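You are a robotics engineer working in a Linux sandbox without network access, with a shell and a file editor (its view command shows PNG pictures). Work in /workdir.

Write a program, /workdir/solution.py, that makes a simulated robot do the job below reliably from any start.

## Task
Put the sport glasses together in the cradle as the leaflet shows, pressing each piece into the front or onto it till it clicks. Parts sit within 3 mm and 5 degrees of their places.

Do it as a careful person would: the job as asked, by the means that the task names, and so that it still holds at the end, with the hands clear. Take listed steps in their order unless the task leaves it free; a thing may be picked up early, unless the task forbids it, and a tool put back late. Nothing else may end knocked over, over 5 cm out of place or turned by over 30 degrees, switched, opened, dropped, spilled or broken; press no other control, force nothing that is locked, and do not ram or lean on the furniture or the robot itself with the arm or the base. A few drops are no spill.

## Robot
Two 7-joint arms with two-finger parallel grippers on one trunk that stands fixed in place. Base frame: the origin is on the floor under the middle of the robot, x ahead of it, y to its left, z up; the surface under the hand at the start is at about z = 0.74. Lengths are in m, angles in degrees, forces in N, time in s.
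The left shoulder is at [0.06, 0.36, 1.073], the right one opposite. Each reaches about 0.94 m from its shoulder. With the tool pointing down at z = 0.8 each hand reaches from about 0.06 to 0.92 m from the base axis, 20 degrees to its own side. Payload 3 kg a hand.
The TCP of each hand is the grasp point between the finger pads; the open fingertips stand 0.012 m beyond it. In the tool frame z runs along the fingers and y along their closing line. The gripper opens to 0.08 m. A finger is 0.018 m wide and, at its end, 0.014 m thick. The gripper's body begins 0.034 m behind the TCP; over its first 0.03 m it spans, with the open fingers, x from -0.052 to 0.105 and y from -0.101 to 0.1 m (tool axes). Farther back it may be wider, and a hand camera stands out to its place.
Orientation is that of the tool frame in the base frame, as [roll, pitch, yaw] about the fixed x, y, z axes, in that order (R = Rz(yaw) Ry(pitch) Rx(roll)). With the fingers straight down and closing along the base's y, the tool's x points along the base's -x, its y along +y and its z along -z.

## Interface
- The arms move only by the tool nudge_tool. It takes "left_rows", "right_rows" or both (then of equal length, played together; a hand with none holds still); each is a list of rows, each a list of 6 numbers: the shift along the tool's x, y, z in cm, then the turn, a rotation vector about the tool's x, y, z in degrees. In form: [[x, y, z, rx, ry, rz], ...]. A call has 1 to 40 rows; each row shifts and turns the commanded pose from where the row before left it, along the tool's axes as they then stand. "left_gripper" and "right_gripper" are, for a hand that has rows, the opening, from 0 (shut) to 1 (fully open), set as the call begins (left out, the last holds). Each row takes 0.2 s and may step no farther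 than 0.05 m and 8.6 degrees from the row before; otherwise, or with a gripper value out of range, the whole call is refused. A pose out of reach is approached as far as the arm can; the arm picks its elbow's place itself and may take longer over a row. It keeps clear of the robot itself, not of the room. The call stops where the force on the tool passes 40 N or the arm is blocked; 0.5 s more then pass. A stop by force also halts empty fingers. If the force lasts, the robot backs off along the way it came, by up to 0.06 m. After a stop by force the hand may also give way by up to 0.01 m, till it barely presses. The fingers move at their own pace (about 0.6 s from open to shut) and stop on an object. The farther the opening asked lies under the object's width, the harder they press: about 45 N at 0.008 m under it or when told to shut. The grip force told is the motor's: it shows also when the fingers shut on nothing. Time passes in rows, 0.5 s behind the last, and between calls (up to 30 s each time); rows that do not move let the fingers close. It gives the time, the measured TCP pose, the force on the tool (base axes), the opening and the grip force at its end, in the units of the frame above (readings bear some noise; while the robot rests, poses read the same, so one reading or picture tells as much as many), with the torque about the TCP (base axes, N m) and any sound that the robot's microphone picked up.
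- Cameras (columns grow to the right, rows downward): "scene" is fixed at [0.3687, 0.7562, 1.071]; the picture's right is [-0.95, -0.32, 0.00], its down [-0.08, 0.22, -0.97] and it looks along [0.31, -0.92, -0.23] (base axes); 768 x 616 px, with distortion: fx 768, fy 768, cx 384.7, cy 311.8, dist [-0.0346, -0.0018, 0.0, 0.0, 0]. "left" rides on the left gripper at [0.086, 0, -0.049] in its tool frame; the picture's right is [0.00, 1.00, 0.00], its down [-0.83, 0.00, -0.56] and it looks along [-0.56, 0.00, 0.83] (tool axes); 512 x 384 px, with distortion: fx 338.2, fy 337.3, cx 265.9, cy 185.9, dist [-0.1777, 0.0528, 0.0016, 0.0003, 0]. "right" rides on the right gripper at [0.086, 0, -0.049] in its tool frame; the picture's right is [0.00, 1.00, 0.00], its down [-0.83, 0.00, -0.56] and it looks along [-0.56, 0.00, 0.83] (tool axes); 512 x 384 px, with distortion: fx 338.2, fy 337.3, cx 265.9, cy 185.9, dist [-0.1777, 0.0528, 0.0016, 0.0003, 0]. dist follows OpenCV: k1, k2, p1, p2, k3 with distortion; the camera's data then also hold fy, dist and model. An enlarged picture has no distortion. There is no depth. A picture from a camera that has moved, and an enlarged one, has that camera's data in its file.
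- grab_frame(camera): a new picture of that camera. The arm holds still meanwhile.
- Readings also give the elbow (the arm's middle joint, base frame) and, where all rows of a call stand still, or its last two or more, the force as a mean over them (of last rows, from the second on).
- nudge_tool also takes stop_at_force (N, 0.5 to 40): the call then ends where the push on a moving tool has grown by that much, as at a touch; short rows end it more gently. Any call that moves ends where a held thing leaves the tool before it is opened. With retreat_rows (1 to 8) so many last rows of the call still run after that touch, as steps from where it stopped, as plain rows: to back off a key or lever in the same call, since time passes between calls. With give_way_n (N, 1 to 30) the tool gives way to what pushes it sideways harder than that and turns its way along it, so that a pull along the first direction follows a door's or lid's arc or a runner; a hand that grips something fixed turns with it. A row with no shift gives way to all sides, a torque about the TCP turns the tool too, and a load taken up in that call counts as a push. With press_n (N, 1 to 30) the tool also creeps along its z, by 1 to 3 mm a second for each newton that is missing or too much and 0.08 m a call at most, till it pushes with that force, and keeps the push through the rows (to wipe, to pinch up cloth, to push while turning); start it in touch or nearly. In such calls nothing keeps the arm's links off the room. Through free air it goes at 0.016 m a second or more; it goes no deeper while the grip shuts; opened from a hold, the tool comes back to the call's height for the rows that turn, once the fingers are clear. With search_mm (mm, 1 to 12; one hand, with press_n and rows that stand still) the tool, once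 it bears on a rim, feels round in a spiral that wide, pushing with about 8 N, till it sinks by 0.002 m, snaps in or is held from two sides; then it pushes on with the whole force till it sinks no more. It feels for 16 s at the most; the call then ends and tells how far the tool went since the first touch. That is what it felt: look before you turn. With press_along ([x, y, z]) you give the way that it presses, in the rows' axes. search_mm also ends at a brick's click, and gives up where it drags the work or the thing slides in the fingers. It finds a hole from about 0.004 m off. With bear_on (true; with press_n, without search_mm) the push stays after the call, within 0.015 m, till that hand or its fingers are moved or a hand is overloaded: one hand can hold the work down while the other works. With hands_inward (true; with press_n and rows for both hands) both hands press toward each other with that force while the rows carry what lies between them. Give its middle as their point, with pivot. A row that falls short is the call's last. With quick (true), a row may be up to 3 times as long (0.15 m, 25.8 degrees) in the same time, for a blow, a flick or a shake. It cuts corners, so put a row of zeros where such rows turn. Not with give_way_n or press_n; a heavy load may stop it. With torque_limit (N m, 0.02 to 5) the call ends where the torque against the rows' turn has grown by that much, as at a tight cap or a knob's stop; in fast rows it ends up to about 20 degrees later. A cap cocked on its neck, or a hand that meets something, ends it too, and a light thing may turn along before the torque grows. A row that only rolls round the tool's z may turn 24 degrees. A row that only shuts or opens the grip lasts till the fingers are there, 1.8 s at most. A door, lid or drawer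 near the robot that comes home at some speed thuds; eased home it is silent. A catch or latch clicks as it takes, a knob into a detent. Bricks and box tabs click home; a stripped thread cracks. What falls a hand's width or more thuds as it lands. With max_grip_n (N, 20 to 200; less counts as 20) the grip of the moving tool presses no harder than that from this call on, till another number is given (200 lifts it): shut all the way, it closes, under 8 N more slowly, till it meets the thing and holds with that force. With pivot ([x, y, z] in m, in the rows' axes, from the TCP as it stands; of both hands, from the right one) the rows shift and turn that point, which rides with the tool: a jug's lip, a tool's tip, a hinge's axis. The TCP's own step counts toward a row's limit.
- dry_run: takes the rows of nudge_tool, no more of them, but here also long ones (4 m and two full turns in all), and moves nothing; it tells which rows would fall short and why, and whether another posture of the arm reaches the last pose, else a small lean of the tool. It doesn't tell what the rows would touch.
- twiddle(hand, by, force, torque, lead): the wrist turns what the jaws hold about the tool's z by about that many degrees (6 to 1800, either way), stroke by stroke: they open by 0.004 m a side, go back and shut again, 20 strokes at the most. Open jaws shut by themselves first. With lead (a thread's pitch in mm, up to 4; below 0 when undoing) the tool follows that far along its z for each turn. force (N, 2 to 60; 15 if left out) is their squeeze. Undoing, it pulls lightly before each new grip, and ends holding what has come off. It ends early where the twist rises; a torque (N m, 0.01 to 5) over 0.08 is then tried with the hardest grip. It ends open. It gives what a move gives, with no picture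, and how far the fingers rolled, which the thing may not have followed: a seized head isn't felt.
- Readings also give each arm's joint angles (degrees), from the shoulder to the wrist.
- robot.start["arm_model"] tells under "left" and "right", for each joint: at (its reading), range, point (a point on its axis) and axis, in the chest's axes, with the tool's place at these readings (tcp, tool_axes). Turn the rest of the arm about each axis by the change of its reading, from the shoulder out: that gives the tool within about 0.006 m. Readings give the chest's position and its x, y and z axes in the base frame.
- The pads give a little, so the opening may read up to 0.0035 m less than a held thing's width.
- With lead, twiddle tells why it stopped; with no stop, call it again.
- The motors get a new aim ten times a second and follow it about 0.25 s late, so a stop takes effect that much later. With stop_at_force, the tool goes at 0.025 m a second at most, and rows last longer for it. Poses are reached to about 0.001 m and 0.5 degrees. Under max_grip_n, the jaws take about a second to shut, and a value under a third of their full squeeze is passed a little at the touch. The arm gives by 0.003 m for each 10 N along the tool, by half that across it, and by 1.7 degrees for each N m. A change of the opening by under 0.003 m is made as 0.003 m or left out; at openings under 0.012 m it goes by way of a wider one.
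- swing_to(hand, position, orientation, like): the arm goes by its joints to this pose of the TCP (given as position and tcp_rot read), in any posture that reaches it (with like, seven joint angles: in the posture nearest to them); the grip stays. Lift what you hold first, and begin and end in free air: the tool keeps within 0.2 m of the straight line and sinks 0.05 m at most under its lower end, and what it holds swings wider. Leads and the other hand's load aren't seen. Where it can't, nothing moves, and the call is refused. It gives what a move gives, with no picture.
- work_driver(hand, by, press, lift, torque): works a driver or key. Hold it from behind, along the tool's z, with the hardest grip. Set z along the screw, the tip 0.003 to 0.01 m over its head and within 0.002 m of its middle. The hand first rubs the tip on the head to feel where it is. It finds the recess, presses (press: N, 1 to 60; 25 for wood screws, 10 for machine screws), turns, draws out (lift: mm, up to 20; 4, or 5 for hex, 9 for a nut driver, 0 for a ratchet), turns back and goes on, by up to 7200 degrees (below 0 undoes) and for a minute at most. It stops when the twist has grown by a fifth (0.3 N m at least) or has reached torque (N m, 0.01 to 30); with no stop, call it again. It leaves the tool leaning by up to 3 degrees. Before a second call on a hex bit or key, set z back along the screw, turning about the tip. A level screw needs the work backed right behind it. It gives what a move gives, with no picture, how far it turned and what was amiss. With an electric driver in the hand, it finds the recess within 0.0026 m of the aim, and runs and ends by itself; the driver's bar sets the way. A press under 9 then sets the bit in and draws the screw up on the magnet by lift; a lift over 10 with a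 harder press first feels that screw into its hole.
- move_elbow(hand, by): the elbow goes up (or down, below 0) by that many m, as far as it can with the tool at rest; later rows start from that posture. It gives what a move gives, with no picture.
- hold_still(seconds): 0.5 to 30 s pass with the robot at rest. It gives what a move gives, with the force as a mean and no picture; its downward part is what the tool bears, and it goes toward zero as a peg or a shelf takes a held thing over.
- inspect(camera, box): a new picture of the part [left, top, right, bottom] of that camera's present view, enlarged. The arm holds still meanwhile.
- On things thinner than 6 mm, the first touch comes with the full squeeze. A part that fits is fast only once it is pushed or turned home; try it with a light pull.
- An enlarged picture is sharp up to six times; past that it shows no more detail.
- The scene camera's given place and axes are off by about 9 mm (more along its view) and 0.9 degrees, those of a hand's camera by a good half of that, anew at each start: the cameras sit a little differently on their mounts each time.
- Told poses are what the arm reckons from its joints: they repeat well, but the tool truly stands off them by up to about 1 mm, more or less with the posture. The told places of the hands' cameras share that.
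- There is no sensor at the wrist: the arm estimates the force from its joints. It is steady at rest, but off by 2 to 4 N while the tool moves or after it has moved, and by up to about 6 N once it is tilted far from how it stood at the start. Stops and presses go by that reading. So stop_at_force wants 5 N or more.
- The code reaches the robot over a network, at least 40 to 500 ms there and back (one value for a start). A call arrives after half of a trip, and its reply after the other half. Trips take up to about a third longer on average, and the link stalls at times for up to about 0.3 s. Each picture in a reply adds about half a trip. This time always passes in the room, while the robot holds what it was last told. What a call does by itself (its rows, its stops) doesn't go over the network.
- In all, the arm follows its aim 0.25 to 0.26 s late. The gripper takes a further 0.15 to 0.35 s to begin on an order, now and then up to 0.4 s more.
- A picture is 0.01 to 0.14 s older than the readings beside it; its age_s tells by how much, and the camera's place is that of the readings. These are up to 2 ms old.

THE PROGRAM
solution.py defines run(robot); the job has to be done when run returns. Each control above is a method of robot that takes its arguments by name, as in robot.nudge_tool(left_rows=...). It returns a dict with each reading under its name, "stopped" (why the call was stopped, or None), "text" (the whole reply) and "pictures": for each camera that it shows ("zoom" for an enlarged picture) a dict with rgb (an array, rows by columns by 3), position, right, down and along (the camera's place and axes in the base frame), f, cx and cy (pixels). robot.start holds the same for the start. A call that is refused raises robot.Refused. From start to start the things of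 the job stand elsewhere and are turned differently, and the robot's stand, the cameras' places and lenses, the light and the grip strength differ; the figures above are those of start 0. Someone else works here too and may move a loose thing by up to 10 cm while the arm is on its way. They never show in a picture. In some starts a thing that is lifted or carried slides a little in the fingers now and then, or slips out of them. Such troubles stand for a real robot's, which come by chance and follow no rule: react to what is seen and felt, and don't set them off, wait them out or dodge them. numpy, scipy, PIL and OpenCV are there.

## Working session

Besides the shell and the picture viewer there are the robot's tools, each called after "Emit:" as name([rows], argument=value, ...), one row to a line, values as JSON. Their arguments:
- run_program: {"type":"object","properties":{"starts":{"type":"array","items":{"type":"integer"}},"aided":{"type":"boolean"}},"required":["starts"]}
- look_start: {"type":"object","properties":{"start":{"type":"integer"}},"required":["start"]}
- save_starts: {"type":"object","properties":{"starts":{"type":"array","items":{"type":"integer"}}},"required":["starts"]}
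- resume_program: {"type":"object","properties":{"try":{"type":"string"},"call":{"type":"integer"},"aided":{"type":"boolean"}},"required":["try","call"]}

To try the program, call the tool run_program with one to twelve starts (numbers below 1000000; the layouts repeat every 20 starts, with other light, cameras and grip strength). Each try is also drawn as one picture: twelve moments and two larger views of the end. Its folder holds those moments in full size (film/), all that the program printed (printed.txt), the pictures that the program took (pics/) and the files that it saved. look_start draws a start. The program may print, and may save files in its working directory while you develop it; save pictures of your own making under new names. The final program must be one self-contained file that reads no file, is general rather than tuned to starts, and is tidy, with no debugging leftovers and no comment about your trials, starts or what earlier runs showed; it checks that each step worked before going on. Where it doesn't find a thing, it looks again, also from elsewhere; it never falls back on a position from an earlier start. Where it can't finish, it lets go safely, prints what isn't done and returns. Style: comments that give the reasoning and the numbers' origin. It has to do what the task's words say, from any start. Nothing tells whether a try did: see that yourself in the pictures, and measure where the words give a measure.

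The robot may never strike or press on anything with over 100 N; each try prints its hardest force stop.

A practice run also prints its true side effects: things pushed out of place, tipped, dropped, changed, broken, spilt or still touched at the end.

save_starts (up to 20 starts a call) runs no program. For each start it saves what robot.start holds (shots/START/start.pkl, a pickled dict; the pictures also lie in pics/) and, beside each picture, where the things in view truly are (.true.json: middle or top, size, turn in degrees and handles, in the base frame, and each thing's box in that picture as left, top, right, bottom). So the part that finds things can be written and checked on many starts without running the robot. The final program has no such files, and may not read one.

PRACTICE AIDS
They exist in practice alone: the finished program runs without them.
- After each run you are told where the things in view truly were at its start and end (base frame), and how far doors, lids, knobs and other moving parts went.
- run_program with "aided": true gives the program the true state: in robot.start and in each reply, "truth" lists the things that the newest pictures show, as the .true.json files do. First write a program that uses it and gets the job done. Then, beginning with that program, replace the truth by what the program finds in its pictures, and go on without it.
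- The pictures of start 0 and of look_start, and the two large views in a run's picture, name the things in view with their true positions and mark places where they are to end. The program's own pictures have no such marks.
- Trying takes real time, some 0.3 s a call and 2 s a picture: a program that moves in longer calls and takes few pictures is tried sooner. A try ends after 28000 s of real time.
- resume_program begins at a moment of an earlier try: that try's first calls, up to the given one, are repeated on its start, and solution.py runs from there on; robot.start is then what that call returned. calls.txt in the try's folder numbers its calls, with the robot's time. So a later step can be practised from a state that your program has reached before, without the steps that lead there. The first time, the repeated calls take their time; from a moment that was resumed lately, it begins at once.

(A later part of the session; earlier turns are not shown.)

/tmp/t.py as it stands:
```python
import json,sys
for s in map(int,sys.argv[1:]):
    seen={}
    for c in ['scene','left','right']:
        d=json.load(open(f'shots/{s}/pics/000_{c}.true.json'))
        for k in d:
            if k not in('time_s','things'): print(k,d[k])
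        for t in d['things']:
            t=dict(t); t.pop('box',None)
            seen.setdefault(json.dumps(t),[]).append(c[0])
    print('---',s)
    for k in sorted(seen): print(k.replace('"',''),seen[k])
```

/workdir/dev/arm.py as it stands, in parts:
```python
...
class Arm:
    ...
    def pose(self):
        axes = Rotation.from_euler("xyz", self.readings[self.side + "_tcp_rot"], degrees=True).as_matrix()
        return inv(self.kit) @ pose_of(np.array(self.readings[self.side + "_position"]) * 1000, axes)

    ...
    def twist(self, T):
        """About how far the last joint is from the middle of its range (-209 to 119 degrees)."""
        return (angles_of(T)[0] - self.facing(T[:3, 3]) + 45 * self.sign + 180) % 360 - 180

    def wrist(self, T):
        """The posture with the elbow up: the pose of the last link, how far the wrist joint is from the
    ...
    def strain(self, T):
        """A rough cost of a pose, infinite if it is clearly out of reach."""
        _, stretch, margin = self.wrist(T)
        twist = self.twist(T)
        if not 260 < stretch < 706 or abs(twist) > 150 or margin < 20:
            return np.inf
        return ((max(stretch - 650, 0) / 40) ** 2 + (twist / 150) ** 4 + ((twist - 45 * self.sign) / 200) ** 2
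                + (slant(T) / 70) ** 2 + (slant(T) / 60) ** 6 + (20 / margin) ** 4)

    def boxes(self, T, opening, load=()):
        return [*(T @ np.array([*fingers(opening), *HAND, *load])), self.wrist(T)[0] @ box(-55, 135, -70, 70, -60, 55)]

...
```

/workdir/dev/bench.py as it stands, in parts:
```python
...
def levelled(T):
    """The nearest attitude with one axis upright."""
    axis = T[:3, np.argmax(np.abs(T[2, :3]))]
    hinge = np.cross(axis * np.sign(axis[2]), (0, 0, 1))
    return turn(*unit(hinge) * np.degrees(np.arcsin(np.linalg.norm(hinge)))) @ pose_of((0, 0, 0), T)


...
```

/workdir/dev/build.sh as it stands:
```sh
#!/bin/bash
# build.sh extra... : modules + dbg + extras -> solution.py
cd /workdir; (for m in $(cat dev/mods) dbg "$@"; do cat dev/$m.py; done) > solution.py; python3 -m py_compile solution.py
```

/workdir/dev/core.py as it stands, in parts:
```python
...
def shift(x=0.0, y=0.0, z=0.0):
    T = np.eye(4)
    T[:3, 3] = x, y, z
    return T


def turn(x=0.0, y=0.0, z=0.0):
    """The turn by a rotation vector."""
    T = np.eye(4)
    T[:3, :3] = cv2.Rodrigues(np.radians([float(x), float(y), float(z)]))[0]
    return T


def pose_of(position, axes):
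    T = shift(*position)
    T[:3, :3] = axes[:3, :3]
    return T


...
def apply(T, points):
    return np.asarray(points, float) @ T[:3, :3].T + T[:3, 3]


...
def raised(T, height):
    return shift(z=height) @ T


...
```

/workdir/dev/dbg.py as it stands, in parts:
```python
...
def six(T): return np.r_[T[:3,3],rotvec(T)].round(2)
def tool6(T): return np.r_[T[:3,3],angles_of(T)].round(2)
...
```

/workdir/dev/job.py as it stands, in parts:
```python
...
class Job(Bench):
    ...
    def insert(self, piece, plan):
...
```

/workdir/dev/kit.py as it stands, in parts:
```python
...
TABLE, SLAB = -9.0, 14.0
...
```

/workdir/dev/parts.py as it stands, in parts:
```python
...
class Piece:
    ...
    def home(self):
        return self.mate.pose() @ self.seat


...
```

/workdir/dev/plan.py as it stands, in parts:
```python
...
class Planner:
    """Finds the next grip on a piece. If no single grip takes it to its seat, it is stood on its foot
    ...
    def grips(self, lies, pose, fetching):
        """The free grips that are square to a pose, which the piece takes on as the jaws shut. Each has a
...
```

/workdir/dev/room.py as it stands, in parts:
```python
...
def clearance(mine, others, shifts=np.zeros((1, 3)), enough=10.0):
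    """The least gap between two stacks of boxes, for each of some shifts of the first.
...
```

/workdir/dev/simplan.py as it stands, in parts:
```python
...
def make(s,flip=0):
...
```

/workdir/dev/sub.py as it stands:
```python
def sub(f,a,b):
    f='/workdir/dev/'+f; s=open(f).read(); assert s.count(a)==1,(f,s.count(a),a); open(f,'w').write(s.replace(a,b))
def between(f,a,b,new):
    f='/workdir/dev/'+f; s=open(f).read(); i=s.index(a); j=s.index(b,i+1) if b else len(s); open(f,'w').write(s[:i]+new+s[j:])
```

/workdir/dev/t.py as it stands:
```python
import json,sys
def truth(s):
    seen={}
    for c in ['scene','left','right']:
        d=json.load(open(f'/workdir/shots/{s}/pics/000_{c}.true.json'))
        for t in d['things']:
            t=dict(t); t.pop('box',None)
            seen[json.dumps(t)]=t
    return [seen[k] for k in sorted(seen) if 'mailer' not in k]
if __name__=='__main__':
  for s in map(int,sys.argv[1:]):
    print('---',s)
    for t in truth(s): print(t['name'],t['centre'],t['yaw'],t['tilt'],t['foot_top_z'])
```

View /workdir/v/m.png

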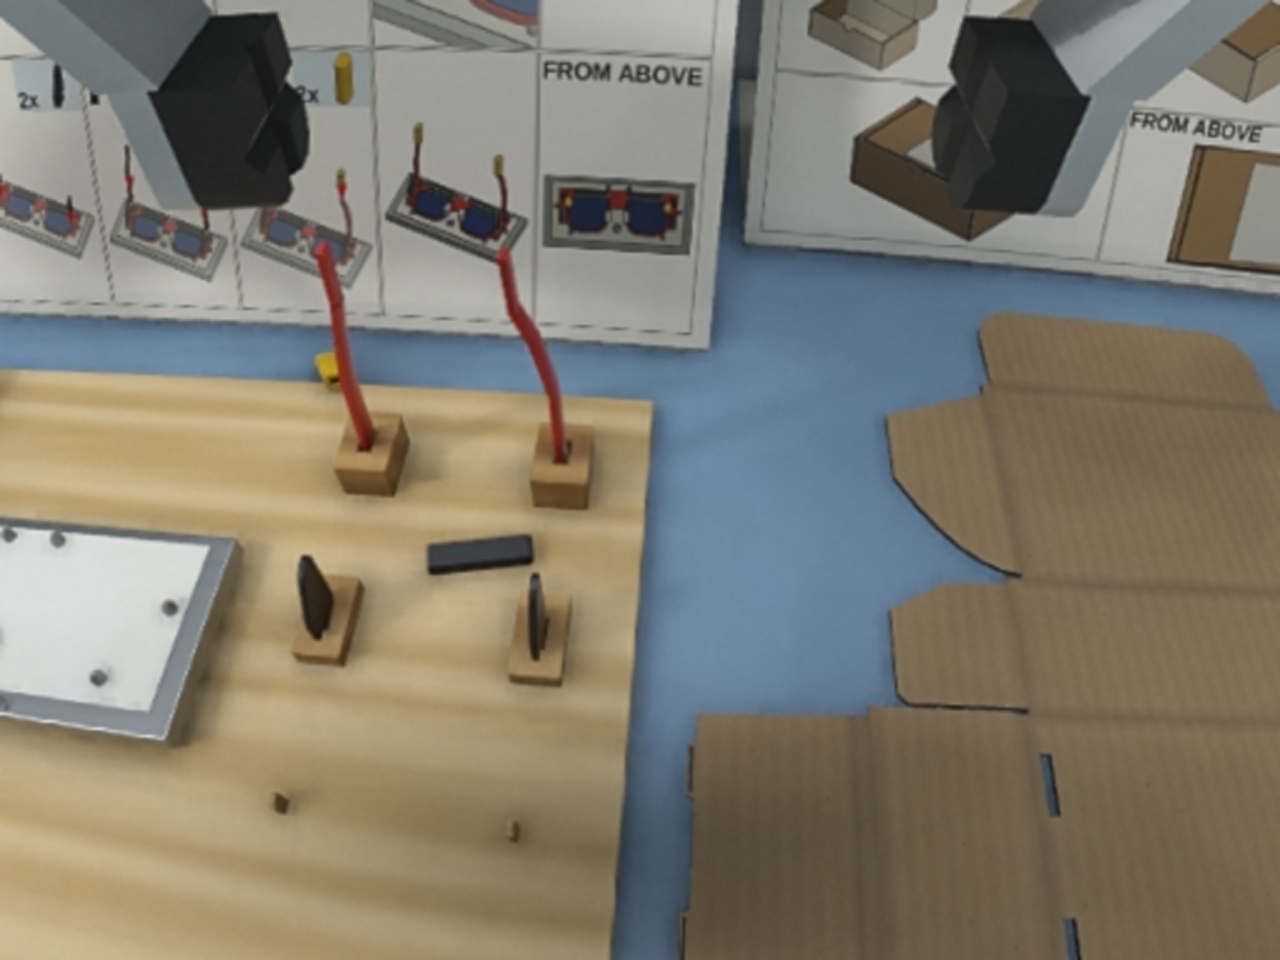

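```bash
cd /workdir/dev; cat > /tmp/d18.py <<'E'
import sys; sys.path.insert(0,'/workdir/dev')
from simplan import *
s=int(sys.argv[1]); J=make(s)
for p in J.pieces[:5]: p.lies=p.home(); p.fast=p is not J.pieces[0]
for p in J.pieces[5:7]:
    print(six(p.lies))
    P=Planner(J,p); t=time.time()
    for g in P.grips(p.lies,p.lies,True):
        if p.lies[0,3]<100: break
        k=np.argmin(g.costs); T=p.lies@g.pose@shift(*g.offsets[k])
        print(tool6(T).round(),g.width,g.opening,len(g.offsets),'%.1f'%g.costs[k],[(round(a.strain(T),1),np.round(a.wrist(T)[1:]),round(a.twist(T))) for a in J.arms],[round(clearance(J.arms[1].boxes(raised(T,h),g.opening),P.room)[0],1) for h in range(0,121,20)])
    print(time.time()-t)
E
OMP_NUM_THREADS=1 python3 /tmp/d18.py 18 | sed 's/np.float64//g; s/array//g'
```

```text
[-110.36 -176.73    4.     51.15  -92.    -92.  ]
0.030887365341186523
[196.97  51.09   4.    89.63   9.54   9.54]
[ 199.   41.   14. -168.    5.    0.] 44.0 49.0 10 2.7 [(inf, ([724.,  53.]), -80), (inf, ([479.,  17.]), 130)] [(0.6), (2.7), (9.5), (10.0), (10.0), (10.0), (10.0)]
[199.  41.  14.  12.  -5.   0.] 44.0 49.0 10 2.7 [(inf, ([724.,  53.]), 100), (inf, ([479.,  17.]), -50)] [(0.6), (2.7), (3.5), (3.6), (9.3), (10.0), (10.0)]
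2.2034385204315186
```

```bash
cd /workdir/dev; python3 - <<'E'
from sub import *
sub('arm.py','or margin < 20:','or margin < 12:')
E
(OMP_NUM_THREADS=1 timeout 550 python3 simplan.py q 18 9 13 3 4 12 15 8 11 19 > /tmp/a.txt 2>&1 &) ; OMP_NUM_THREADS=1 timeout 550 python3 simplan.py q 0 1 2 5 6 7 10 14 16 17; sleep 45; cat /tmp/a.txt
```

```text
0 f:L l:L l:L n:LLL n:!![ -9. 156.  -5.] b:RLL b:RR s:R s:R t:(e)R t:R e:LL e:RR 42s
1 f:L l:L l:L n:RRL n:LL b:LLL b:LL s:L s:R t:R t:R e:LL e:R 22s
2 f:L l:L l:L n:LLR n:LLL b:LL b:RR s:R s:R t:R t:R e:L e:RR 22s
5 f:L l:L l:L n:LLR n:RLL b:LL b:RRR s:R s:R t:(e)R t:R e:L e:RR 30s
6 f:L l:L l:L n:LR n:LLR b:LL b:LR s:L s:L t:L t:R e:L e:RR 20s
7 f:L l:L l:L n:LLL n:LLL b:RL b:RLL s:R s:R t:(e)R t:R e:RL e:RR 40s
10 f:L l:R l:R n:RLR n:LR b:RR b:RRR s:R s:R t:R t:R e:LL e:RR 34s
14 f:L l:L l:L n:LRL n:LRL b:RL b:RLL s:L s:R t:(e)R t:R e:RL e:RR 35s
16 f:L l:L l:L n:LLL n:RL b:LL b:RLL s:L s:R t:(e)(e)R t:R e:L e:R 27s
17 f:L l:L l:L n:RLL n:LL b:RL b:LLL s:R s:R t:R t:R e:L e:LR 26s
18 f:L l:R l:R n:RLR n:RRL b:LL b:RRR s:R s:R t:R t:R e:LL e:RR 29s
9 f:L l:R l:R n:RL n:LLL b:RL b:LLL s:R s:R t:(e)R t:R e:L e:RR 28s
13 f:L l:R l:R n:RLL n:LRL b:RLL b:RRR s:R s:R t:(e)(e)R t:R e:LL e:R 41s
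3 f:L l:R l:R n:RLR n:LLR b:LL b:RLL s:L s:R t:R t:R e:L e:RR 35s
4 f:L l:L l:L n:LR n:RLR b:LRR b:LLL s:L s:L t:L t:L e:LL e:RR 38s
12 f:L l:L l:L n:LR n:LLR b:LL b:RLL s:L s:R t:(e)R t:R e:RL e:R 32s
15 f:L l:L l:L n:RL n:LLL b:LL b:RRL s:L s:R t:(e)R t:R e:RL e:RR 26s
8 f:L l:L l:L n:LLR n:LRL b:RRR b:RLL s:L s:L t:(e)L t:R e:RL e:RR 38s
11 f:L l:L l:L n:LL n:LLL b:RLL b:RLL s:L s:R t:(e)(e)R t:R e:RL e:RR 35s
19 f:L l:R l:R n:RLR n:RRL b:LLL b:RR s:R s:R t:R t:R e:L e:LR 24s
```

```bash
cd /workdir/dev; cat > /tmp/d0.py <<'E'
import sys; sys.path.insert(0,'/workdir/dev')
from simplan import *
s=int(sys.argv[1]); J=make(s); k0=int(sys.argv[2])
if len(sys.argv)>3: J.leaflet=shift(0,float(sys.argv[3]),TABLE)
for p in J.pieces[:k0]: p.lies=p.home(); p.fast=p is not J.pieces[0]
for p in J.pieces[k0:k0+1]:
    print(six(p.lies))
    P=Planner(J,p); t=time.time()
    for g in P.grips(p.lies,p.lies,True):
        k=np.argmin(g.costs); T=p.lies@g.pose@shift(*g.offsets[k])
        print(tool6(T).round(),g.width,g.opening,len(g.offsets),'%.1f'%g.costs[k],[(round(a.strain(T),1),np.round(a.wrist(T)[1:]),round(a.twist(T))) for a in J.arms],min(round(clearance(J.arms[1].boxes(raised(T,h),g.opening),P.room)[0],1) for h in range(0,121,20)))
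    print(time.time()-t)
E
OMP_NUM_THREADS=1 python3 /tmp/d0.py 0 4 | sed 's/np.float64//g; s/array//g'; python3 t.py 0 | grep nose; cd ..; python3 -c "
import cv2,numpy as np
b=[cv2.imread('shots/0/pics/000_%s.png'%s)[::-1,::-1] for s in ('left','right')]
cv2.imwrite('v/m.png',cv2.resize(np.hstack(b),None,fx=1.5,fy=1.5,interpolation=cv2.INTER_CUBIC))"
```

```text
[ -8.63 156.23  -5.   -46.52  81.01  46.52]
0.7918658256530762
nose pad [0.807, 0.079, 0.753] 4.0 90 [0.749, 0.756]
nose pad [0.846, 0.034, 0.744] -35.0 90 [0.74, 0.747]
```

View /workdir/v/m.png

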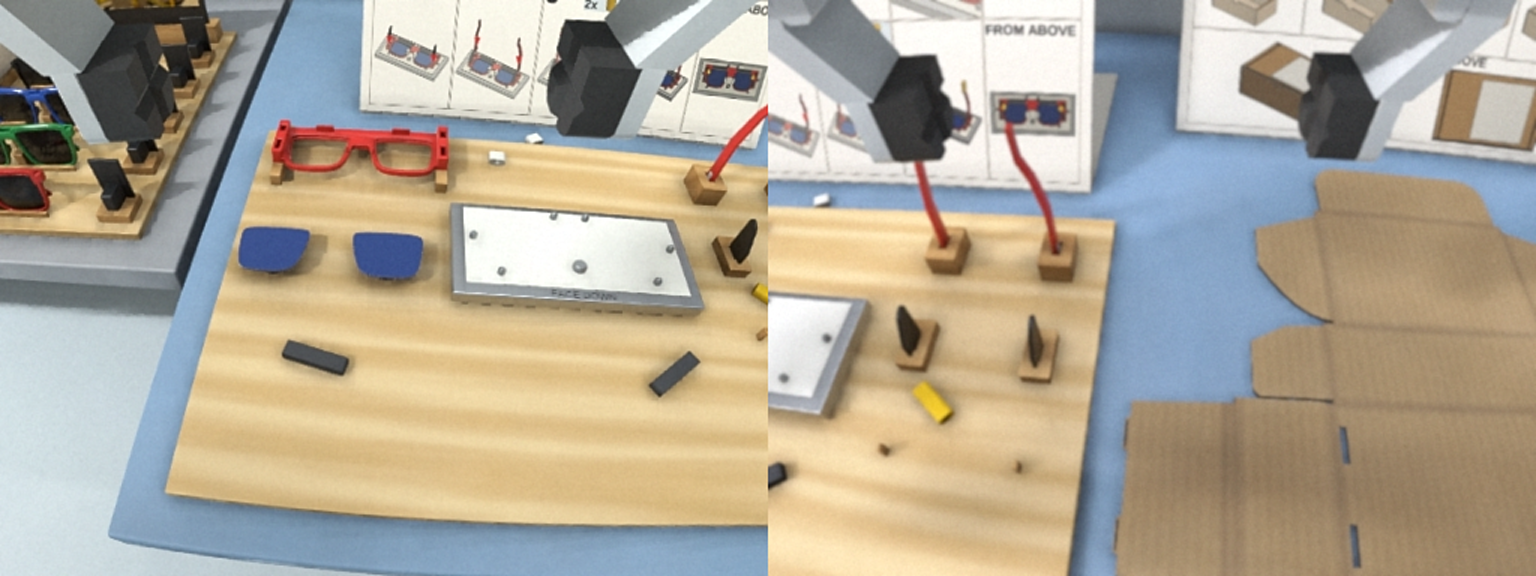

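```bash
cd /workdir/dev; cat >> /tmp/d0.py <<'E'
    level=levelled(p.lies)
    for yaw in range(-56,57,4):
        pose=pose_of(apply(p.lies, p.middle), turn(z=yaw) @ level) @ shift(*-p.middle)
        for g in P.grips(p.lies,pose,True):
            k=np.argmin(g.costs); T=pose@g.pose@shift(*g.offsets[k])
            if abs(tool6(T)[3])<90: print(yaw,tool6(T).round(),g.offsets[k],g.width,g.opening,len(g.offsets),'%.1f'%g.costs[k],[(round(a.strain(T),1),np.round(a.wrist(T)[1:]),round(a.twist(T))) for a in J.arms],min(round(clearance(J.arms[1].boxes(raised(T,h),g.opening),P.room)[0],1) for h in range(0,121,20)))
E
OMP_NUM_THREADS=1 python3 /tmp/d0.py 0 4 | sed 's/np.float64//g; s/array//g' | cut -c1-170 | head -60
```

```text
[ -8.63 156.23  -5.   -46.52  81.01  46.52]
0.8330056667327881
-56 [ -9. 155.   6.   4. -20.   0.] [ -2.5   0.  -11. ] 11.0 23.0 9 0.3 [(inf, ([717.,  39.]), 67), (inf, ([747.,  44.]), -73)] 0.6
-56 [ -9. 155.   6.   4. -15.   0.] [ -1.5   0.  -10.5] 11.0 23.0 29 -0.2 [(inf, ([728.,  46.]), 67), (inf, ([758.,  47.]), -73)] 0.4
-56 [ -9. 155.   5.   4. -10.   0.] [ -1.   0. -10.] 11.0 23.0 38 -0.4 [(inf, ([741.,  49.]), 67), (inf, ([771.,  49.]), -73)] 0.4
-56 [ -9. 156.   5.   4.  -5.   0.] [-0.5  0.  -9.5] 11.0 23.0 47 -0.7 [(inf, ([756.,  52.]), 67), (inf, ([784.,  52.]), -73)] 0.5
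-56 [ -9. 156.   4.   4.  -0.   0.] [ 0.   0.  -8.5] 11.0 23.0 66 -1.1 [(inf, ([771.,  54.]), 67), (inf, ([799.,  54.]), -73)] 0.3
-56 [ -9. 157.   4.   4.   5.   0.] [ 0.   0.  -9.5] 11.0 23.0 60 -0.7 [(inf, ([788.,  55.]), 67), (inf, ([815.,  55.]), -73)] 0.3
-56 [ -9. 158.   6.   4.  10.   0.] [  0.   0. -11.] 11.0 23.0 19 0.1 [(inf, ([806.,  56.]), 66), (inf, ([832.,  56.]), -73)] 0.3
-52 [ -9. 158.   5.   8.  -5.   0.] [-2.5  0.  -9.5] 11.0 23.0 9 -0.5 [(inf, ([758.,  52.]), 70), (inf, ([786.,  52.]), -69)] 0.7
-52 [ -9. 158.   4.   8.  -0.   0.] [-2.   0.  -8.5] 11.0 23.0 22 -1.0 [(inf, ([773.,  54.]), 70), (inf, ([801.,  54.]), -69)] 0.3
-52 [ -9. 159.   4.   8.   5.   0.] [-2.   0.  -9.5] 11.0 23.0 23 -0.6 [(inf, ([789.,  55.]), 70), (inf, ([818.,  55.]), -69)] 0.4
24 [ -9. 157.   5.  -6. -10.   0.] [ -2.5   0.  -10. ] 15.0 27.0 2 -0.4 [(inf, ([741.,  49.]), 57), (inf, ([775.,  50.]), -83)] 0.6
24 [ -8. 157.   5.  -6.  -5.   0.] [-2.   0.  -9.5] 15.0 27.0 6 -0.6 [(inf, ([756.,  51.]), 57), (inf, ([787.,  52.]), -83)] 0.6
24 [ -8. 158.   4.  -6.  -0.   0.] [-1.5  0.  -8.5] 15.0 27.0 12 -1.0 [(inf, ([773.,  54.]), 57), (inf, ([800.,  54.]), -83)] 0.3
24 [ -8. 159.   4.  -6.   5.   0.] [-1.5  0.  -9.5] 15.0 27.0 9 -0.7 [(inf, ([790.,  55.]), 57), (inf, ([815.,  55.]), -83)] 0.4
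28 [ -9. 154.   6.  -2. -20.   0.] [ -1.5   0.  -11. ] 15.0 27.0 8 0.4 [(inf, ([714.,  37.]), 61), (inf, ([749.,  45.]), -79)] 0.3
28 [ -9. 154.   5.  -2. -15.   0.] [ -1.    0.  -10.5] 15.0 27.0 10 -0.1 [(inf, ([726.,  45.]), 61), (inf, ([760.,  47.]), -79)] 0.3
28 [ -9. 155.   5.  -2. -10.   0.] [ -0.5   0.  -10. ] 15.0 27.0 13 -0.5 [(inf, ([740.,  49.]), 61), (inf, ([772.,  50.]), -79)] 0.4
28 [ -9. 156.   5.  -2.  -5.   0.] [-0.5  0.  -9.5] 15.0 27.0 18 -0.7 [(inf, ([755.,  51.]), 61), (inf, ([785.,  52.]), -79)] 0.6
28 [ -9. 156.   4.  -2.  -0.   0.] [ 0.   0.  -8.5] 15.0 27.0 28 -1.0 [(inf, ([771.,  54.]), 61), (inf, ([799.,  54.]), -79)] 0.3
28 [ -9. 158.   4.  -2.   5.   0.] [-1.   0.  -9.5] 15.0 27.0 21 -0.7 [(inf, ([790.,  55.]), 61), (inf, ([815.,  55.]), -79)] 0.4
28 [ -9. 158.   5.  -2.  10.   0.] [  0.   0. -10.] 15.0 27.0 7 -0.5 [(inf, ([807.,  57.]), 61), (inf, ([830.,  56.]), -79)] 0.3
32 [ -9. 154.   6.   2. -20.   0.] [ -1.5   0.  -11. ] 15.0 27.0 8 0.4 [(inf, ([715.,  38.]), 65), (inf, ([747.,  44.]), -75)] 0.3
32 [ -9. 154.   5.   2. -15.   0.] [ -1.    0.  -10.5] 15.0 27.0 10 -0.1 [(inf, ([727.,  46.]), 65), (inf, ([758.,  47.]), -75)] 0.3
32 [ -9. 155.   5.   2. -10.   0.] [ -0.5   0.  -10. ] 15.0 27.0 16 -0.5 [(inf, ([741.,  49.]), 65), (inf, ([771.,  50.]), -75)] 0.4
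32 [ -9. 156.   5.   2.  -5.   0.] [-0.5  0.  -9.5] 15.0 27.0 21 -0.7 [(inf, ([756.,  52.]), 65), (inf, ([785.,  52.]), -75)] 0.6
32 [ -9. 156.   4.   2.  -0.   0.] [ 0.   0.  -8.5] 15.0 27.0 32 -1.0 [(inf, ([771.,  54.]), 65), (inf, ([799.,  54.]), -75)] 0.3
32 [ -9. 158.   4.   2.   5.   0.] [-1.   0.  -9.5] 15.0 27.0 21 -0.7 [(inf, ([789.,  55.]), 64), (inf, ([816.,  55.]), -75)] 0.4
32 [ -9. 158.   5.   2.  10.   0.] [  0.   0. -10.] 15.0 27.0 9 -0.5 [(inf, ([806.,  56.]), 64), (inf, ([831.,  56.]), -75)] 0.3
36 [ -9. 156.   6.   6. -15.   0.] [ -2.5   0.  -10.5] 15.0 27.0 2 -0.0 [(inf, ([730.,  46.]), 69), (inf, ([758.,  47.]), -71)] 0.3
36 [ -9. 156.   5.   6. -10.   0.] [ -2.   0. -10.] 15.0 27.0 4 -0.4 [(inf, ([743.,  49.]), 69), (inf, ([771.,  49.]), -71)] 0.4
36 [ -9. 157.   5.   6.  -5.   0.] [-1.5  0.  -9.5] 15.0 27.0 9 -0.7 [(inf, ([757.,  52.]), 69), (inf, ([785.,  52.]), -71)] 0.4
36 [ -9. 157.   4.   6.  -0.   0.] [-1.   0.  -8.5] 15.0 27.0 16 -1.0 [(inf, ([772.,  54.]), 69), (inf, ([800.,  54.]), -71)] 0.3
36 [ -9. 159.   4.   6.   5.   0.] [-1.5  0.  -9.5] 15.0 27.0 10 -0.7 [(inf, ([789.,  55.]), 68), (inf, ([817.,  55.]), -71)] 0.4
```

```bash
cd /workdir/dev; sed -i 's/if abs(tool6(T)\[3\])<90:/if J.arms[0].wrist(T)[1]<720:/' /tmp/d0.py
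OMP_NUM_THREADS=1 python3 /tmp/d0.py 0 4 | sed 's/np.float64//g; s/array//g' | cut -c1-170 | head -40; grep -n "fit set_up" ../runs/016*/log.txt | cut -c1-200
```

```text
[ -8.63 156.23  -5.   -46.52  81.01  46.52]
1.0828940868377686
-56 [  -9.  155.    6. -176.   20.    0.] [  2.5   0.  -11. ] 11.0 23.0 9 0.3 [(inf, ([717.,  39.]), -113), (inf, ([747.,  44.]), 107)] 0.6
-56 [ -9. 155.   6.   4. -20.   0.] [ -2.5   0.  -11. ] 11.0 23.0 9 0.3 [(inf, ([717.,  39.]), 67), (inf, ([747.,  44.]), -73)] 0.6
28 [ -9. 154.   6.  -2. -20.   0.] [ -1.5   0.  -11. ] 15.0 27.0 8 0.4 [(inf, ([714.,  37.]), 61), (inf, ([749.,  45.]), -79)] 0.3
28 [ -9. 154.   6. 178.  20.   0.] [  1.5   0.  -11. ] 15.0 27.0 8 0.4 [(inf, ([714.,  37.]), -119), (inf, ([749.,  45.]), 101)] 0.3
28 [ -9. 154.   6. 178.  25.   0.] [  2.5   0.  -11.5] 15.0 27.0 1 0.9 [((3.3), ([704.,  29.]), -119), (inf, ([740.,  42.]), 101)] 0.5
32 [ -9. 154.   6.   2. -20.   0.] [ -1.5   0.  -11. ] 15.0 27.0 8 0.4 [(inf, ([715.,  38.]), 65), (inf, ([747.,  44.]), -75)] 0.3
32 [  -9.  154.    6. -178.   20.    0.] [  1.5   0.  -11. ] 15.0 27.0 8 0.4 [(inf, ([715.,  38.]), -115), (inf, ([747.,  44.]), 105)] 0.3
32 [  -9.  153.    6. -178.   25.    0.] [  2.    0.  -11.5] 15.0 27.0 4 0.9 [((3.2), ([705.,  30.]), -115), (inf, ([737.,  41.]), 105)] 0.3
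../runs/016_start1/log.txt:51:   fit set_up ['p0044'] [  0. 190.  -9.   0.   0.   0.] by [0.   2.17 0.   0.   0.   8.42] share 0.81
../runs/016_start1/log.txt:52:   fit set_up ['p0044'] [  0. 230.  -9.   0.   0.   0.] by [  0.   -14.05   0.     0.     0.    -1.52] share 0.09
../runs/016_start11/log.txt:51:   fit set_up ['p0044'] [  0. 190.  -9.   0.   0.   0.] by [ 0.   21.18  0.    0.    0.    1.13] share 0.87
../runs/016_start11/log.txt:52:   fit set_up ['p0044'] [  0. 230.  -9.   0.   0.   0.] by [  0.   -18.8    0.     0.     0.     1.12] share 0.87
../runs/016_start13/log.txt:51:   fit set_up ['p0044'] [  0. 190.  -9.   0.   0.   0.] by [ 0.   17.21  0.    0.    0.    6.17] share 0.98
../runs/016_start13/log.txt:52:   fit set_up ['p0044'] [  0. 230.  -9.   0.   0.   0.] by [  0.   -22.77   0.     0.     0.     6.18] share 0.98
../runs/016_start18/log.txt:51:   fit set_up ['p0044'] [  0. 190.  -9.   0.   0.   0.] by [ 0.   -0.    0.    0.    0.   -0.91] share 0.83
../runs/016_start18/log.txt:52:   fit set_up ['p0044'] [  0. 230.  -9.   0.   0.   0.] by [ 0.   21.04  0.    0.    0.   -1.13] share 0.12
../runs/016_start9/log.txt:51:   fit set_up ['p0044'] [  0. 190.  -9.   0.   0.   0.] by [ 0.   23.33  0.    0.    0.    9.71] share 0.98
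../runs/016_start9/log.txt:52:   fit set_up ['p0044'] [  0. 230.  -9.   0.   0.   0.] by [  0.   -16.65   0.     0.     0.     9.71] share 0.98
```

```bash
cd /workdir/dev; python3 - <<'E'
from sub import *
sub('arm.py','260 < stretch < 706','260 < stretch < 717')
E
OMP_NUM_THREADS=1 python3 simplan.py vn 0; ./build.sh t_off
```

```text
nose  l [-50. 113.  14.   9. -15.   0.] -> [ -40. -155.   14. -135.  -15.    0.] G [-10.8   0.   -0.3] w 15.0 27.0 False 4.0s
nose  l [ -35. -160.   15. -135.   45.    0.] -> [ -50. -155.   15.  -90.  -32.    0.] G [-11.7   0.    6.7] w 15.0 27.0 False 1.3s
nose  l [ -41. -155.   17.  -90.   20.    0.] -> [-12.  -2.  33. -90.  20.   0.] G [-1.1  0.  11.6] w 15.0 27.0 True 0.7s
nose  l [  -9.  153.    6. -178.   25.    0.] -> [ -38. -153.   15.  -45.   25.    0.] G [-11.3  -1.6  -2.6] w None 27.0 False 9.1s
nose  r [ -47. -157.   16.  103.   40.    0.] -> [ -40. -165.   15.    0.  -37.    0.] G [-11.9   0.    6.8] w 15.0 27.0 False 1.3s
nose  l [ -40. -156.   16.   -0.   10.    0.] -> [ 10.  -2.  32. -90.  10.   0.] G [-1.2  0.  10.4] w 15.0 27.0 True 0.8s
0 f: l: l: n:LLL n:LRL b: b: s: s: t:(e) t: e: e: 20s
```

Emit:
run_program(starts=[2,9,13,1,18], aided=true)

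```text
start 2: the program crashed; ended at 922 s after 715 calls; force stops 0; side effects: none; picture: runs/018_start2/film.png
truly, at the start (base frame, m): frame front middle [0.791, 0.183, 0.767], turned -97.0 degrees; left mirror lens middle [0.673, 0.168, 0.764], turned -97.0 degrees; nose pad middle [0.549, -0.048, 0.753], turned -24.0 degrees; brow pad middle [0.482, -0.112, 0.753], turned 178.0 degrees; side shield middle [0.659, -0.204, 0.772], turned -97.0 degrees; left sport temple middle [0.738, -0.207, 0.816], turned -97.0 degrees; ear grip middle [0.781, -0.156, 0.753], turned 75.0 degrees; right mirror lens middle [0.683, 0.252, 0.764], turned -97.0 degrees; nose pad middle [0.699, 0.205, 0.753], turned 21.0 degrees; brow pad middle [0.481, 0.0, 0.753], turned -81.0 degrees; side shield middle [0.669, -0.118, 0.772], turned -97.0 degrees; right sport temple middle [0.747, -0.133, 0.816], turned -97.0 degrees; ear grip middle [0.571, -0.136, 0.753], turned -128.0 degrees; brown mailer left wall top middle [0.571, -0.321, 0.741], turned to 0.0 degrees (shut 90.0, open 0.0); brown mailer left outer wall middle [0.567, -0.356, 0.741], turned to -0.0 degrees (shut 90.0, open 0.0); brown mailer left inner wall middle [0.575, -0.287, 0.741], turned to 0.0 degrees (shut 90.0, open 0.0)
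truly, at the end (base frame, m): frame front middle [0.672, 0.033, 0.769], turned -100.0 degrees; left mirror lens middle [0.663, -0.003, 0.766], turned -100.0 degrees; nose pad middle [0.665, 0.023, 0.774], turned 82.0 degrees; brow pad middle [0.701, 0.062, 0.774], turned -100.0 degrees; side shield middle [0.659, -0.204, 0.772], turned -97.0 degrees; left sport temple middle [0.739, -0.206, 0.816], turned -97.0 degrees; ear grip middle [0.781, -0.156, 0.753], turned 83.0 degrees; right mirror lens middle [0.676, 0.07, 0.766], turned -100.0 degrees; nose pad middle [0.669, 0.045, 0.774], turned 81.0 degrees; brow pad middle [0.52, 0.041, 0.754], turned -50.0 degrees; side shield middle [0.669, -0.118, 0.772], turned -97.0 degrees; right sport temple middle [0.747, -0.134, 0.816], turned -97.0 degrees; ear grip middle [0.571, -0.136, 0.753], turned -141.0 degrees; glazing cradle middle [0.669, 0.033, 0.759], turned -99.0 degrees; glasses job board middle [0.648, 0.027, 0.754], turned -97.0 degrees; sport glasses leaflet middle [0.975, -0.028, 0.873], turned -95.0 degrees
truly, parts that move: brown mailer left wall top turns from 90 (shut) to 0 (open) degrees: 0 at the start, 0 to 0 on the way, 0 at the end; brown mailer left outer wall turns from 90 (shut) to 0 (open) degrees: -0 at the start, -0 to -0 on the way, -0 at the end; brown mailer left inner wall turns from 90 (shut) to 0 (open) degrees: 0 at the start, 0 to 0 on the way, 0 at the end; brown mailer left lid wing turns from 90 (shut) to 0 (open) degrees: 0 at the start, 0 to 0 on the way, 0 at the end; brown mailer left back ear turns from 90 (shut) to 0 (open) degrees: 0 at the start, 0 to 0 on the way, 0 at the end
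Trying again: the front is not where it was
Trying again: the front is not where it was
calls 715 real 922 llnnb-------
Traceback (most recent call last):
  File "solution.py", line 1557, in run
    try: _run(robot)
         ~~~~^^^^^^^
  File "solution.py", line 1454, in run
    job.assemble()
    ~~~~~~~~~~~~^^
  File "solution.py", line 1439, in assemble
    self.handle(piece)
    ~~~~~~~~~~~^^^^^^^
  File "solution.py", line 1523, in g
    try: r=f(self,*a,**k)
           ~^^^^^^^^^^^^^
  File "solution.py", line 1410, in handle
    self.find(thing)
    ~~~~~~~~~^^^^^^^
  File "solution.py", line 1051, in find
    self.survey(turn_no)
    ~~~~~~~~~~~^^^^^^^^^
  File "solution.py", line 1523, in g
    try: r=f(self,*a,**k)
           ~^^^^^^^^^^^^^
  File "solution.py", line 969, in survey
    self.go(arm, arm.viewpoint((aside, aim, 0), 500, yaw, 10), 80)
    ~~~~~~~^^^^^^^^^^^^^^^^^^^^^^^^^^^^^^^^^^^^^^^^^^^^^^^^^^^^^^^
  File "solution.py", line 928, in go
    way = self.route(arm, goal, arm.width() if opening is None else opening)
  File "solution.py", line 908, in route
    room = [*self.room(), *other.boxes(self.parking(other), 80)]
             ~~~~~~~~~^^
  File "solution.py", line 900, in room
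    return np.array([*GROUND, *FIXTURES, leaflet, *(b for p in self.known(but) for b in p.pose() @ p.bulk)])
                    ^^^^^^^^^^^^^^^^^^^^^^^^^^^^^^^^^^^^^^^^^^^^^^^^^^^^^^^^^^^^^^^^^^^^^^^^^^^^^^^^^^^^^^^
  File "solution.py", line 900, in <genexpr>
    return np.array([*GROUND, *FIXTURES, leaflet, *(b for p in self.known(but) for b in p.pose() @ p.bulk)])
                                                                                        ~~~~~~^^
  File "solution.py", line 785, in pose
    return self.home() if self.fast else self.lies
           ~~~~~~~~~^^
  File "solution.py", line 788, in home
    return self.mate.pose() @ self.seat
           ~~~~~~~~~~~~~~~~~^~~~~~~~~~~
ValueError: matmul: Input operand 0 does not have enough dimensions (has 0, gufunc core with signature (n?,k),(k,m?)->(n?,m?) requires 1)

start 9: the program ran to its end; ended at 1006 s after 655 calls; force stops 0; side effects: none; picture: runs/018_start9/film.png
truly, at the start (base frame, m): frame front middle [0.69, 0.118, 0.767], turned -94.0 degrees; left mirror lens middle [0.572, 0.098, 0.764], turned -94.0 degrees; nose pad middle [0.427, 0.058, 0.753], turned -5.0 degrees; brow pad middle [0.572, -0.242, 0.753], turned -172.0 degrees; side shield middle [0.572, -0.274, 0.772], turned -94.0 degrees; left sport temple middle [0.652, -0.275, 0.816], turned -94.0 degrees; ear grip middle [0.468, 0.053, 0.753], turned -75.0 degrees; right mirror lens middle [0.578, 0.182, 0.764], turned -94.0 degrees; nose pad middle [0.646, -0.019, 0.753], turned 13.0 degrees; brow pad middle [0.456, -0.241, 0.753], turned 28.0 degrees; side shield middle [0.579, -0.188, 0.772], turned -94.0 degrees; right sport temple middle [0.658, -0.2, 0.816], turned -94.0 degrees; ear grip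 middle [0.592, -0.352, 0.746], turned 54.0 degrees; brown mailer left inner wall middle [0.531, -0.373, 0.741], turned to 0.0 degrees (shut 90.0, open 0.0); glazing cradle middle [0.577, -0.046, 0.759], turned -94.0 degrees; glasses job board middle [0.552, -0.044, 0.754], turned -94.0 degrees
truly, at the end (base frame, m): frame front middle [0.58, -0.047, 0.769], turned -94.0 degrees; left mirror lens middle [0.575, -0.084, 0.766], turned -93.0 degrees; nose pad middle [0.578, -0.028, 0.773], turned -94.0 degrees; brow pad middle [0.573, -0.242, 0.753], turned -172.0 degrees; side shield middle [0.573, -0.274, 0.772], turned -94.0 degrees; left sport temple middle [0.652, -0.274, 0.816], turned -94.0 degrees; ear grip middle [0.468, 0.053, 0.753], turned -77.0 degrees; right mirror lens middle [0.58, -0.009, 0.766], turned -94.0 degrees; nose pad middle [0.646, -0.019, 0.753], turned 11.0 degrees; brow pad middle [0.456, -0.241, 0.753], turned 28.0 degrees; side shield middle [0.579, -0.189, 0.772], turned -94.0 degrees; right sport temple middle [0.658, -0.201, 0.816], turned -94.0 degrees; ear grip middle [0.592, -0.352, 0.746], turned 54.0 degrees
truly, parts that move: brown mailer left inner wall turns from 90 (shut) to 0 (open) degrees: 0 at the start, 0 to 0 on the way, 0 at the end; brown mailer left wall top turns from 90 (shut) to 0 (open) degrees: 0 at the start, 0 to 0 on the way, 0 at the end; brown mailer left front ear turns from 90 (shut) to 0 (open) degrees: -0 at the start, -0 to -0 on the way, -0 at the end; brown mailer left outer wall turns from 90 (shut) to 0 (open) degrees: -0 at the start, -0 to -0 on the way, -0 at the end; brown mailer left back ear turns from 90 (shut) to 0 (open) degrees: 0 at the start, 0 to 0 on the way, 0 at the end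; brown mailer left lid wing turns from 90 (shut) to 0 (open) degrees: 0 at the start, 0 to 0 on the way, 0 at the end
Trying again: the jaws missed the lens
Trying again: the nose pad did not click
Giving up: the nose pad was not found. Not fitted: nose pad, nose pad, brow pad, brow pad, side shield, side shield, temple, temple, ear grip, ear grip.
calls 655 real 804 ll----------

start 13: the program ran to its end; ended at 1474 s after 989 calls; force stops 0; side effects: none; picture: runs/018_start13/film.png
truly, at the start (base frame, m): frame front middle [0.757, 0.081, 0.767], turned -93.0 degrees; left mirror lens middle [0.64, 0.058, 0.764], turned -93.0 degrees; nose pad middle [0.579, 0.047, 0.753], turned 34.0 degrees; brow pad middle [0.812, -0.22, 0.744], turned -77.0 degrees; side shield middle [0.652, -0.314, 0.772], turned -93.0 degrees; left sport temple middle [0.731, -0.312, 0.816], turned -93.0 degrees; ear grip middle [0.572, -0.01, 0.753], turned 150.0 degrees; right mirror lens middle [0.644, 0.142, 0.764], turned -93.0 degrees; nose pad middle [0.459, 0.144, 0.749], turned 177.0 degrees; brow pad middle [0.422, -0.334, 0.744], turned -85.0 degrees; side shield middle [0.656, -0.228, 0.772], turned -93.0 degrees; right sport temple middle [0.735, -0.238, 0.816], turned -93.0 degrees; ear grip middle [0.757, -0.079, 0.753], turned 19.0 degrees; nose rest middle [0.697, 0.286, 0.776], turned -93.0 degrees; nose rest middle [0.757, 0.283, 0.776], turned -93.0 degrees; brown mailer left inner wall middle [0.574, -0.403, 0.741], turned to 0.0 degrees (shut 90.0, open 0.0)
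truly, at the end (base frame, m): frame front middle [0.653, -0.087, 0.769], turned -92.0 degrees; left mirror lens middle [0.649, -0.124, 0.766], turned -92.0 degrees; nose pad middle [0.648, -0.076, 0.774], turned -92.0 degrees; brow pad middle [0.677, -0.054, 0.774], turned 88.0 degrees; side shield middle [0.643, -0.157, 0.789], turned -92.0 degrees; left sport temple middle [0.731, -0.312, 0.816], turned -93.0 degrees; ear grip middle [0.501, 0.042, 0.753], turned -5.0 degrees; right mirror lens middle [0.651, -0.05, 0.766], turned -92.0 degrees; nose pad middle [0.647, -0.098, 0.774], turned 88.0 degrees; brow pad middle [0.675, -0.122, 0.774], turned 88.0 degrees; side shield middle [0.647, -0.016, 0.789], turned -92.0 degrees; right sport temple middle [0.807, -0.265, 0.749], turned 2.0 degrees; ear grip middle [0.493, -0.077, 0.753], turned -32.0 degrees
truly, parts that move: brown mailer left inner wall turns from 90 (shut) to 0 (open) degrees: 0 at the start, 0 to 0 on the way, 0 at the end; brown mailer left front ear turns from 90 (shut) to 0 (open) degrees: -0 at the start, -0 to -0 on the way, -0 at the end; brown mailer left wall top turns from 90 (shut) to 0 (open) degrees: 0 at the start, 0 to 0 on the way, 0 at the end; brown mailer left back ear turns from 90 (shut) to 0 (open) degrees: 0 at the start, 0 to 0 on the way, 0 at the end; brown mailer left lid wing turns from 90 (shut) to 0 (open) degrees: 0 at the start, 0 to 0 on the way, 0 at the end
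Trying again: the temple did not go in
Trying again: the temple did not go in
Trying again: the jaws missed the temple
Trying again: no grip on the temple is free
Trying again: no grip on the temple is free
Trying again: no grip on the temple is free
Trying again: no grip on the temple is free
Trying again: no grip on the temple is free
Trying again: no grip on the temple is free
Trying again: no grip on the temple is free
Trying again: no grip on the temple is free
Trying again: no grip on the temple is free
Trying again: no grip on the temple is free
Trying again: no grip on the temple is free
Giving up: the temple could not be fitted. Not fitted: temple, temple, ear grip, ear grip.
calls 989 real 1527 llnnbbss----

start 1: the program crashed; ended at 1222 s after 719 calls; force stops 0; side effects: none; picture: runs/018_start1/film.png
truly, at the start (base frame, m): frame front middle [0.812, 0.248, 0.767], turned -92.0 degrees; left mirror lens middle [0.695, 0.222, 0.764], turned -92.0 degrees; nose pad middle [0.522, 0.306, 0.753], turned -151.0 degrees; brow pad middle [0.627, -0.001, 0.753], turned -39.0 degrees; side shield middle [0.713, -0.15, 0.772], turned -92.0 degrees; left sport temple middle [0.793, -0.146, 0.816], turned -92.0 degrees; ear grip middle [0.533, -0.126, 0.753], turned 82.0 degrees; right mirror lens middle [0.697, 0.306, 0.764], turned -92.0 degrees; nose pad middle [0.5, 0.082, 0.745], turned 161.0 degrees; brow pad middle [0.613, 0.133, 0.753], turned 94.0 degrees; side shield middle [0.716, -0.064, 0.772], turned -92.0 degrees; right sport temple middle [0.795, -0.072, 0.816], turned -92.0 degrees; ear grip middle [0.487, -0.076, 0.744], turned -102.0 degrees; brown mailer left front ear middle [0.546, -0.316, 0.741], turned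 to -0.0 degrees (shut 90.0, open 0.0); nose rest middle [0.748, 0.451, 0.776], turned -92.0 degrees; brown mailer left inner wall middle [0.637, -0.24, 0.741], turned to 0.0 degrees (shut 90.0, open 0.0)
truly, at the end (base frame, m): frame front middle [0.711, 0.079, 0.769], turned -92.0 degrees; left mirror lens middle [0.707, 0.042, 0.766], turned -92.0 degrees; nose pad middle [0.707, 0.09, 0.774], turned 89.0 degrees; brow pad middle [0.733, 0.044, 0.774], turned -92.0 degrees; side shield middle [0.701, 0.008, 0.789], turned -91.0 degrees; left sport temple middle [0.793, -0.146, 0.816], turned -92.0 degrees; ear grip middle [0.533, -0.126, 0.753], turned 83.0 degrees; right mirror lens middle [0.709, 0.116, 0.766], turned -92.0 degrees; nose pad middle [0.706, 0.068, 0.774], turned 89.0 degrees; brow pad middle [0.736, 0.112, 0.774], turned -92.0 degrees; side shield middle [0.706, 0.149, 0.789], turned -92.0 degrees; right sport temple middle [0.795, -0.073, 0.816], turned -92.0 degrees; ear grip middle [0.487, -0.076, 0.744], turned -102.0 degrees; glazing cradle middle [0.708, 0.078, 0.759], turned -92.0 degrees; glasses job board middle [0.682, 0.079, 0.754], turned -92.0 degrees; sport glasses leaflet middle [1.003, 0.004, 0.873], turned -83.0 degrees
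truly, parts that move: brown mailer left front ear turns from 90 (shut) to 0 (open) degrees: -0 at the start, -0 to -0 on the way, -0 at the end; brown mailer left inner wall turns from 90 (shut) to 0 (open) degrees: 0 at the start, 0 to 0 on the way, 0 at the end; brown mailer left lid wing turns from 90 (shut) to 0 (open) degrees: 0 at the start, 0 to 0 on the way, 0 at the end; brown mailer left back ear turns from 90 (shut) to 0 (open) degrees: 0 at the start, 0 to 0 on the way, 0 at the end; brown mailer lid turns from 90 (shut) to 0 (open) degrees: -0 at the start, -0 to -0 on the way, -0 at the end; brown mailer left wall top turns from 90 (shut) to 0 (open) degrees: 0 at the start, 0 to 0 on the way, 0 at the end
Trying again: the front is not where it was
Trying again: the front is not where it was
calls 719 real 1133 llnnbbss----
Traceback (most recent call last):
  File "solution.py", line 1557, in run
    try: _run(robot)
         ~~~~^^^^^^^
  File "solution.py", line 1454, in run
    job.assemble()
    ~~~~~~~~~~~~^^
  File "solution.py", line 1439, in assemble
    self.handle(piece)
    ~~~~~~~~~~~^^^^^^^
  File "solution.py", line 1523, in g
    try: r=f(self,*a,**k)
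           ~^^^^^^^^^^^^^
  File "solution.py", line 1410, in handle
    self.find(thing)
    ~~~~~~~~~^^^^^^^
  File "solution.py", line 1051, in find
    self.survey(turn_no)
    ~~~~~~~~~~~^^^^^^^^^
  File "solution.py", line 1523, in g
    try: r=f(self,*a,**k)
           ~^^^^^^^^^^^^^
  File "solution.py", line 969, in survey
    self.go(arm, arm.viewpoint((aside, aim, 0), 500, yaw, 10), 80)
    ~~~~~~~^^^^^^^^^^^^^^^^^^^^^^^^^^^^^^^^^^^^^^^^^^^^^^^^^^^^^^^
  File "solution.py", line 928, in go
    way = self.route(arm, goal, arm.width() if opening is None else opening)
  File "solution.py", line 908, in route
    room = [*self.room(), *other.boxes(self.parking(other), 80)]
             ~~~~~~~~~^^
  File "solution.py", line 900, in room
    return np.array([*GROUND, *FIXTURES, leaflet, *(b for p in self.known(but) for b in p.pose() @ p.bulk)])
                    ^^^^^^^^^^^^^^^^^^^^^^^^^^^^^^^^^^^^^^^^^^^^^^^^^^^^^^^^^^^^^^^^^^^^^^^^^^^^^^^^^^^^^^^
  File "solution.py", line 900, in <genexpr>
    return np.array([*GROUND, *FIXTURES, leaflet, *(b for p in self.known(but) for b in p.pose() @ p.bulk)])
                                                                                        ~~~~~~^^
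  File "solution.py", line 785, in pose
    return self.home() if self.fast else self.lies
           ~~~~~~~~~^^
  File "solution.py", line 788, in home
    return self.mate.pose() @ self.seat
           ~~~~~~~~~~~~~~~~~^~~~~~~~~~~
ValueError: matmul: Input operand 0 does not have enough dimensions (has 0, gufunc core with signature (n?,k),(k,m?)->(n?,m?) requires 1)

start 18: the program ran to its end; ended at 1346 s after 950 calls; force stops 0; side effects: none; picture: runs/018_start18/film.png
truly, at the start (base frame, m): frame front middle [0.703, 0.133, 0.767], turned -94.0 degrees; left mirror lens middle [0.585, 0.112, 0.764], turned -94.0 degrees; nose pad middle [0.421, 0.203, 0.753], turned 26.0 degrees; brow pad middle [0.628, -0.232, 0.753], turned -82.0 degrees; side shield middle [0.588, -0.26, 0.772], turned -94.0 degrees; left sport temple middle [0.668, -0.26, 0.816], turned -94.0 degrees; ear grip middle [0.392, -0.197, 0.753], turned -87.0 degrees; right mirror lens middle [0.591, 0.197, 0.764], turned -94.0 degrees; nose pad middle [0.396, 0.167, 0.744], turned -53.0 degrees; brow pad middle [0.423, 0.091, 0.753], turned 144.0 degrees; side shield middle [0.594, -0.174, 0.772], turned -94.0 degrees; right sport temple middle [0.673, -0.185, 0.816], turned -94.0 degrees; ear grip middle [0.734, -0.146, 0.751], turned -4.0 degrees; brown mailer left inner wall middle [0.508, -0.347, 0.741], turned to 0.0 degrees (shut 90.0, open 0.0); nose rest middle [0.648, 0.34, 0.776], turned -94.0 degrees; brown mailer left wall top middle [0.506, -0.381, 0.741], turned to 0.0 degrees (shut 90.0, open 0.0)
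truly, at the end (base frame, m): frame front middle [0.595, -0.036, 0.769], turned -96.0 degrees; left mirror lens middle [0.589, -0.072, 0.766], turned -96.0 degrees; nose pad middle [0.591, -0.024, 0.774], turned 84.0 degrees; brow pad middle [0.622, -0.004, 0.774], turned -94.0 degrees; side shield middle [0.581, -0.105, 0.789], turned -95.0 degrees; left sport temple middle [0.603, -0.104, 0.833], turned -96.0 degrees; ear grip middle [0.612, 0.027, 0.889], turned 85.0 degrees; right mirror lens middle [0.596, 0.002, 0.766], turned -96.0 degrees; nose pad middle [0.589, -0.046, 0.774], turned -96.0 degrees; brow pad middle [0.615, -0.072, 0.774], turned -95.0 degrees; side shield middle [0.595, 0.035, 0.789], turned -95.0 degrees; right sport temple middle [0.616, 0.03, 0.833], turned -96.0 degrees; ear grip middle [0.6, -0.1, 0.889], turned -94.0 degrees
truly, parts that move: brown mailer left inner wall turns from 90 (shut) to 0 (open) degrees: 0 at the start, 0 to 0 on the way, 0 at the end; brown mailer left wall top turns from 90 (shut) to 0 (open) degrees: 0 at the start, 0 to 0 on the way, 0 at the end; brown mailer left back ear turns from 90 (shut) to 0 (open) degrees: 0 at the start, 0 to 0 on the way, 0 at the end; brown mailer left front ear turns from 90 (shut) to 0 (open) degrees: -0 at the start, -0 to -0 on the way, -0 at the end; brown mailer left lid wing turns from 90 (shut) to 0 (open) degrees: 0 at the start, 0 to 0 on the way, 0 at the end
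Trying again: the jaws missed the lens
Trying again: the lens is not where it was
Trying again: the lens is not where it was
Trying again: the ear grip did not go in
calls 950 real 1428 llnnbbssttee
```

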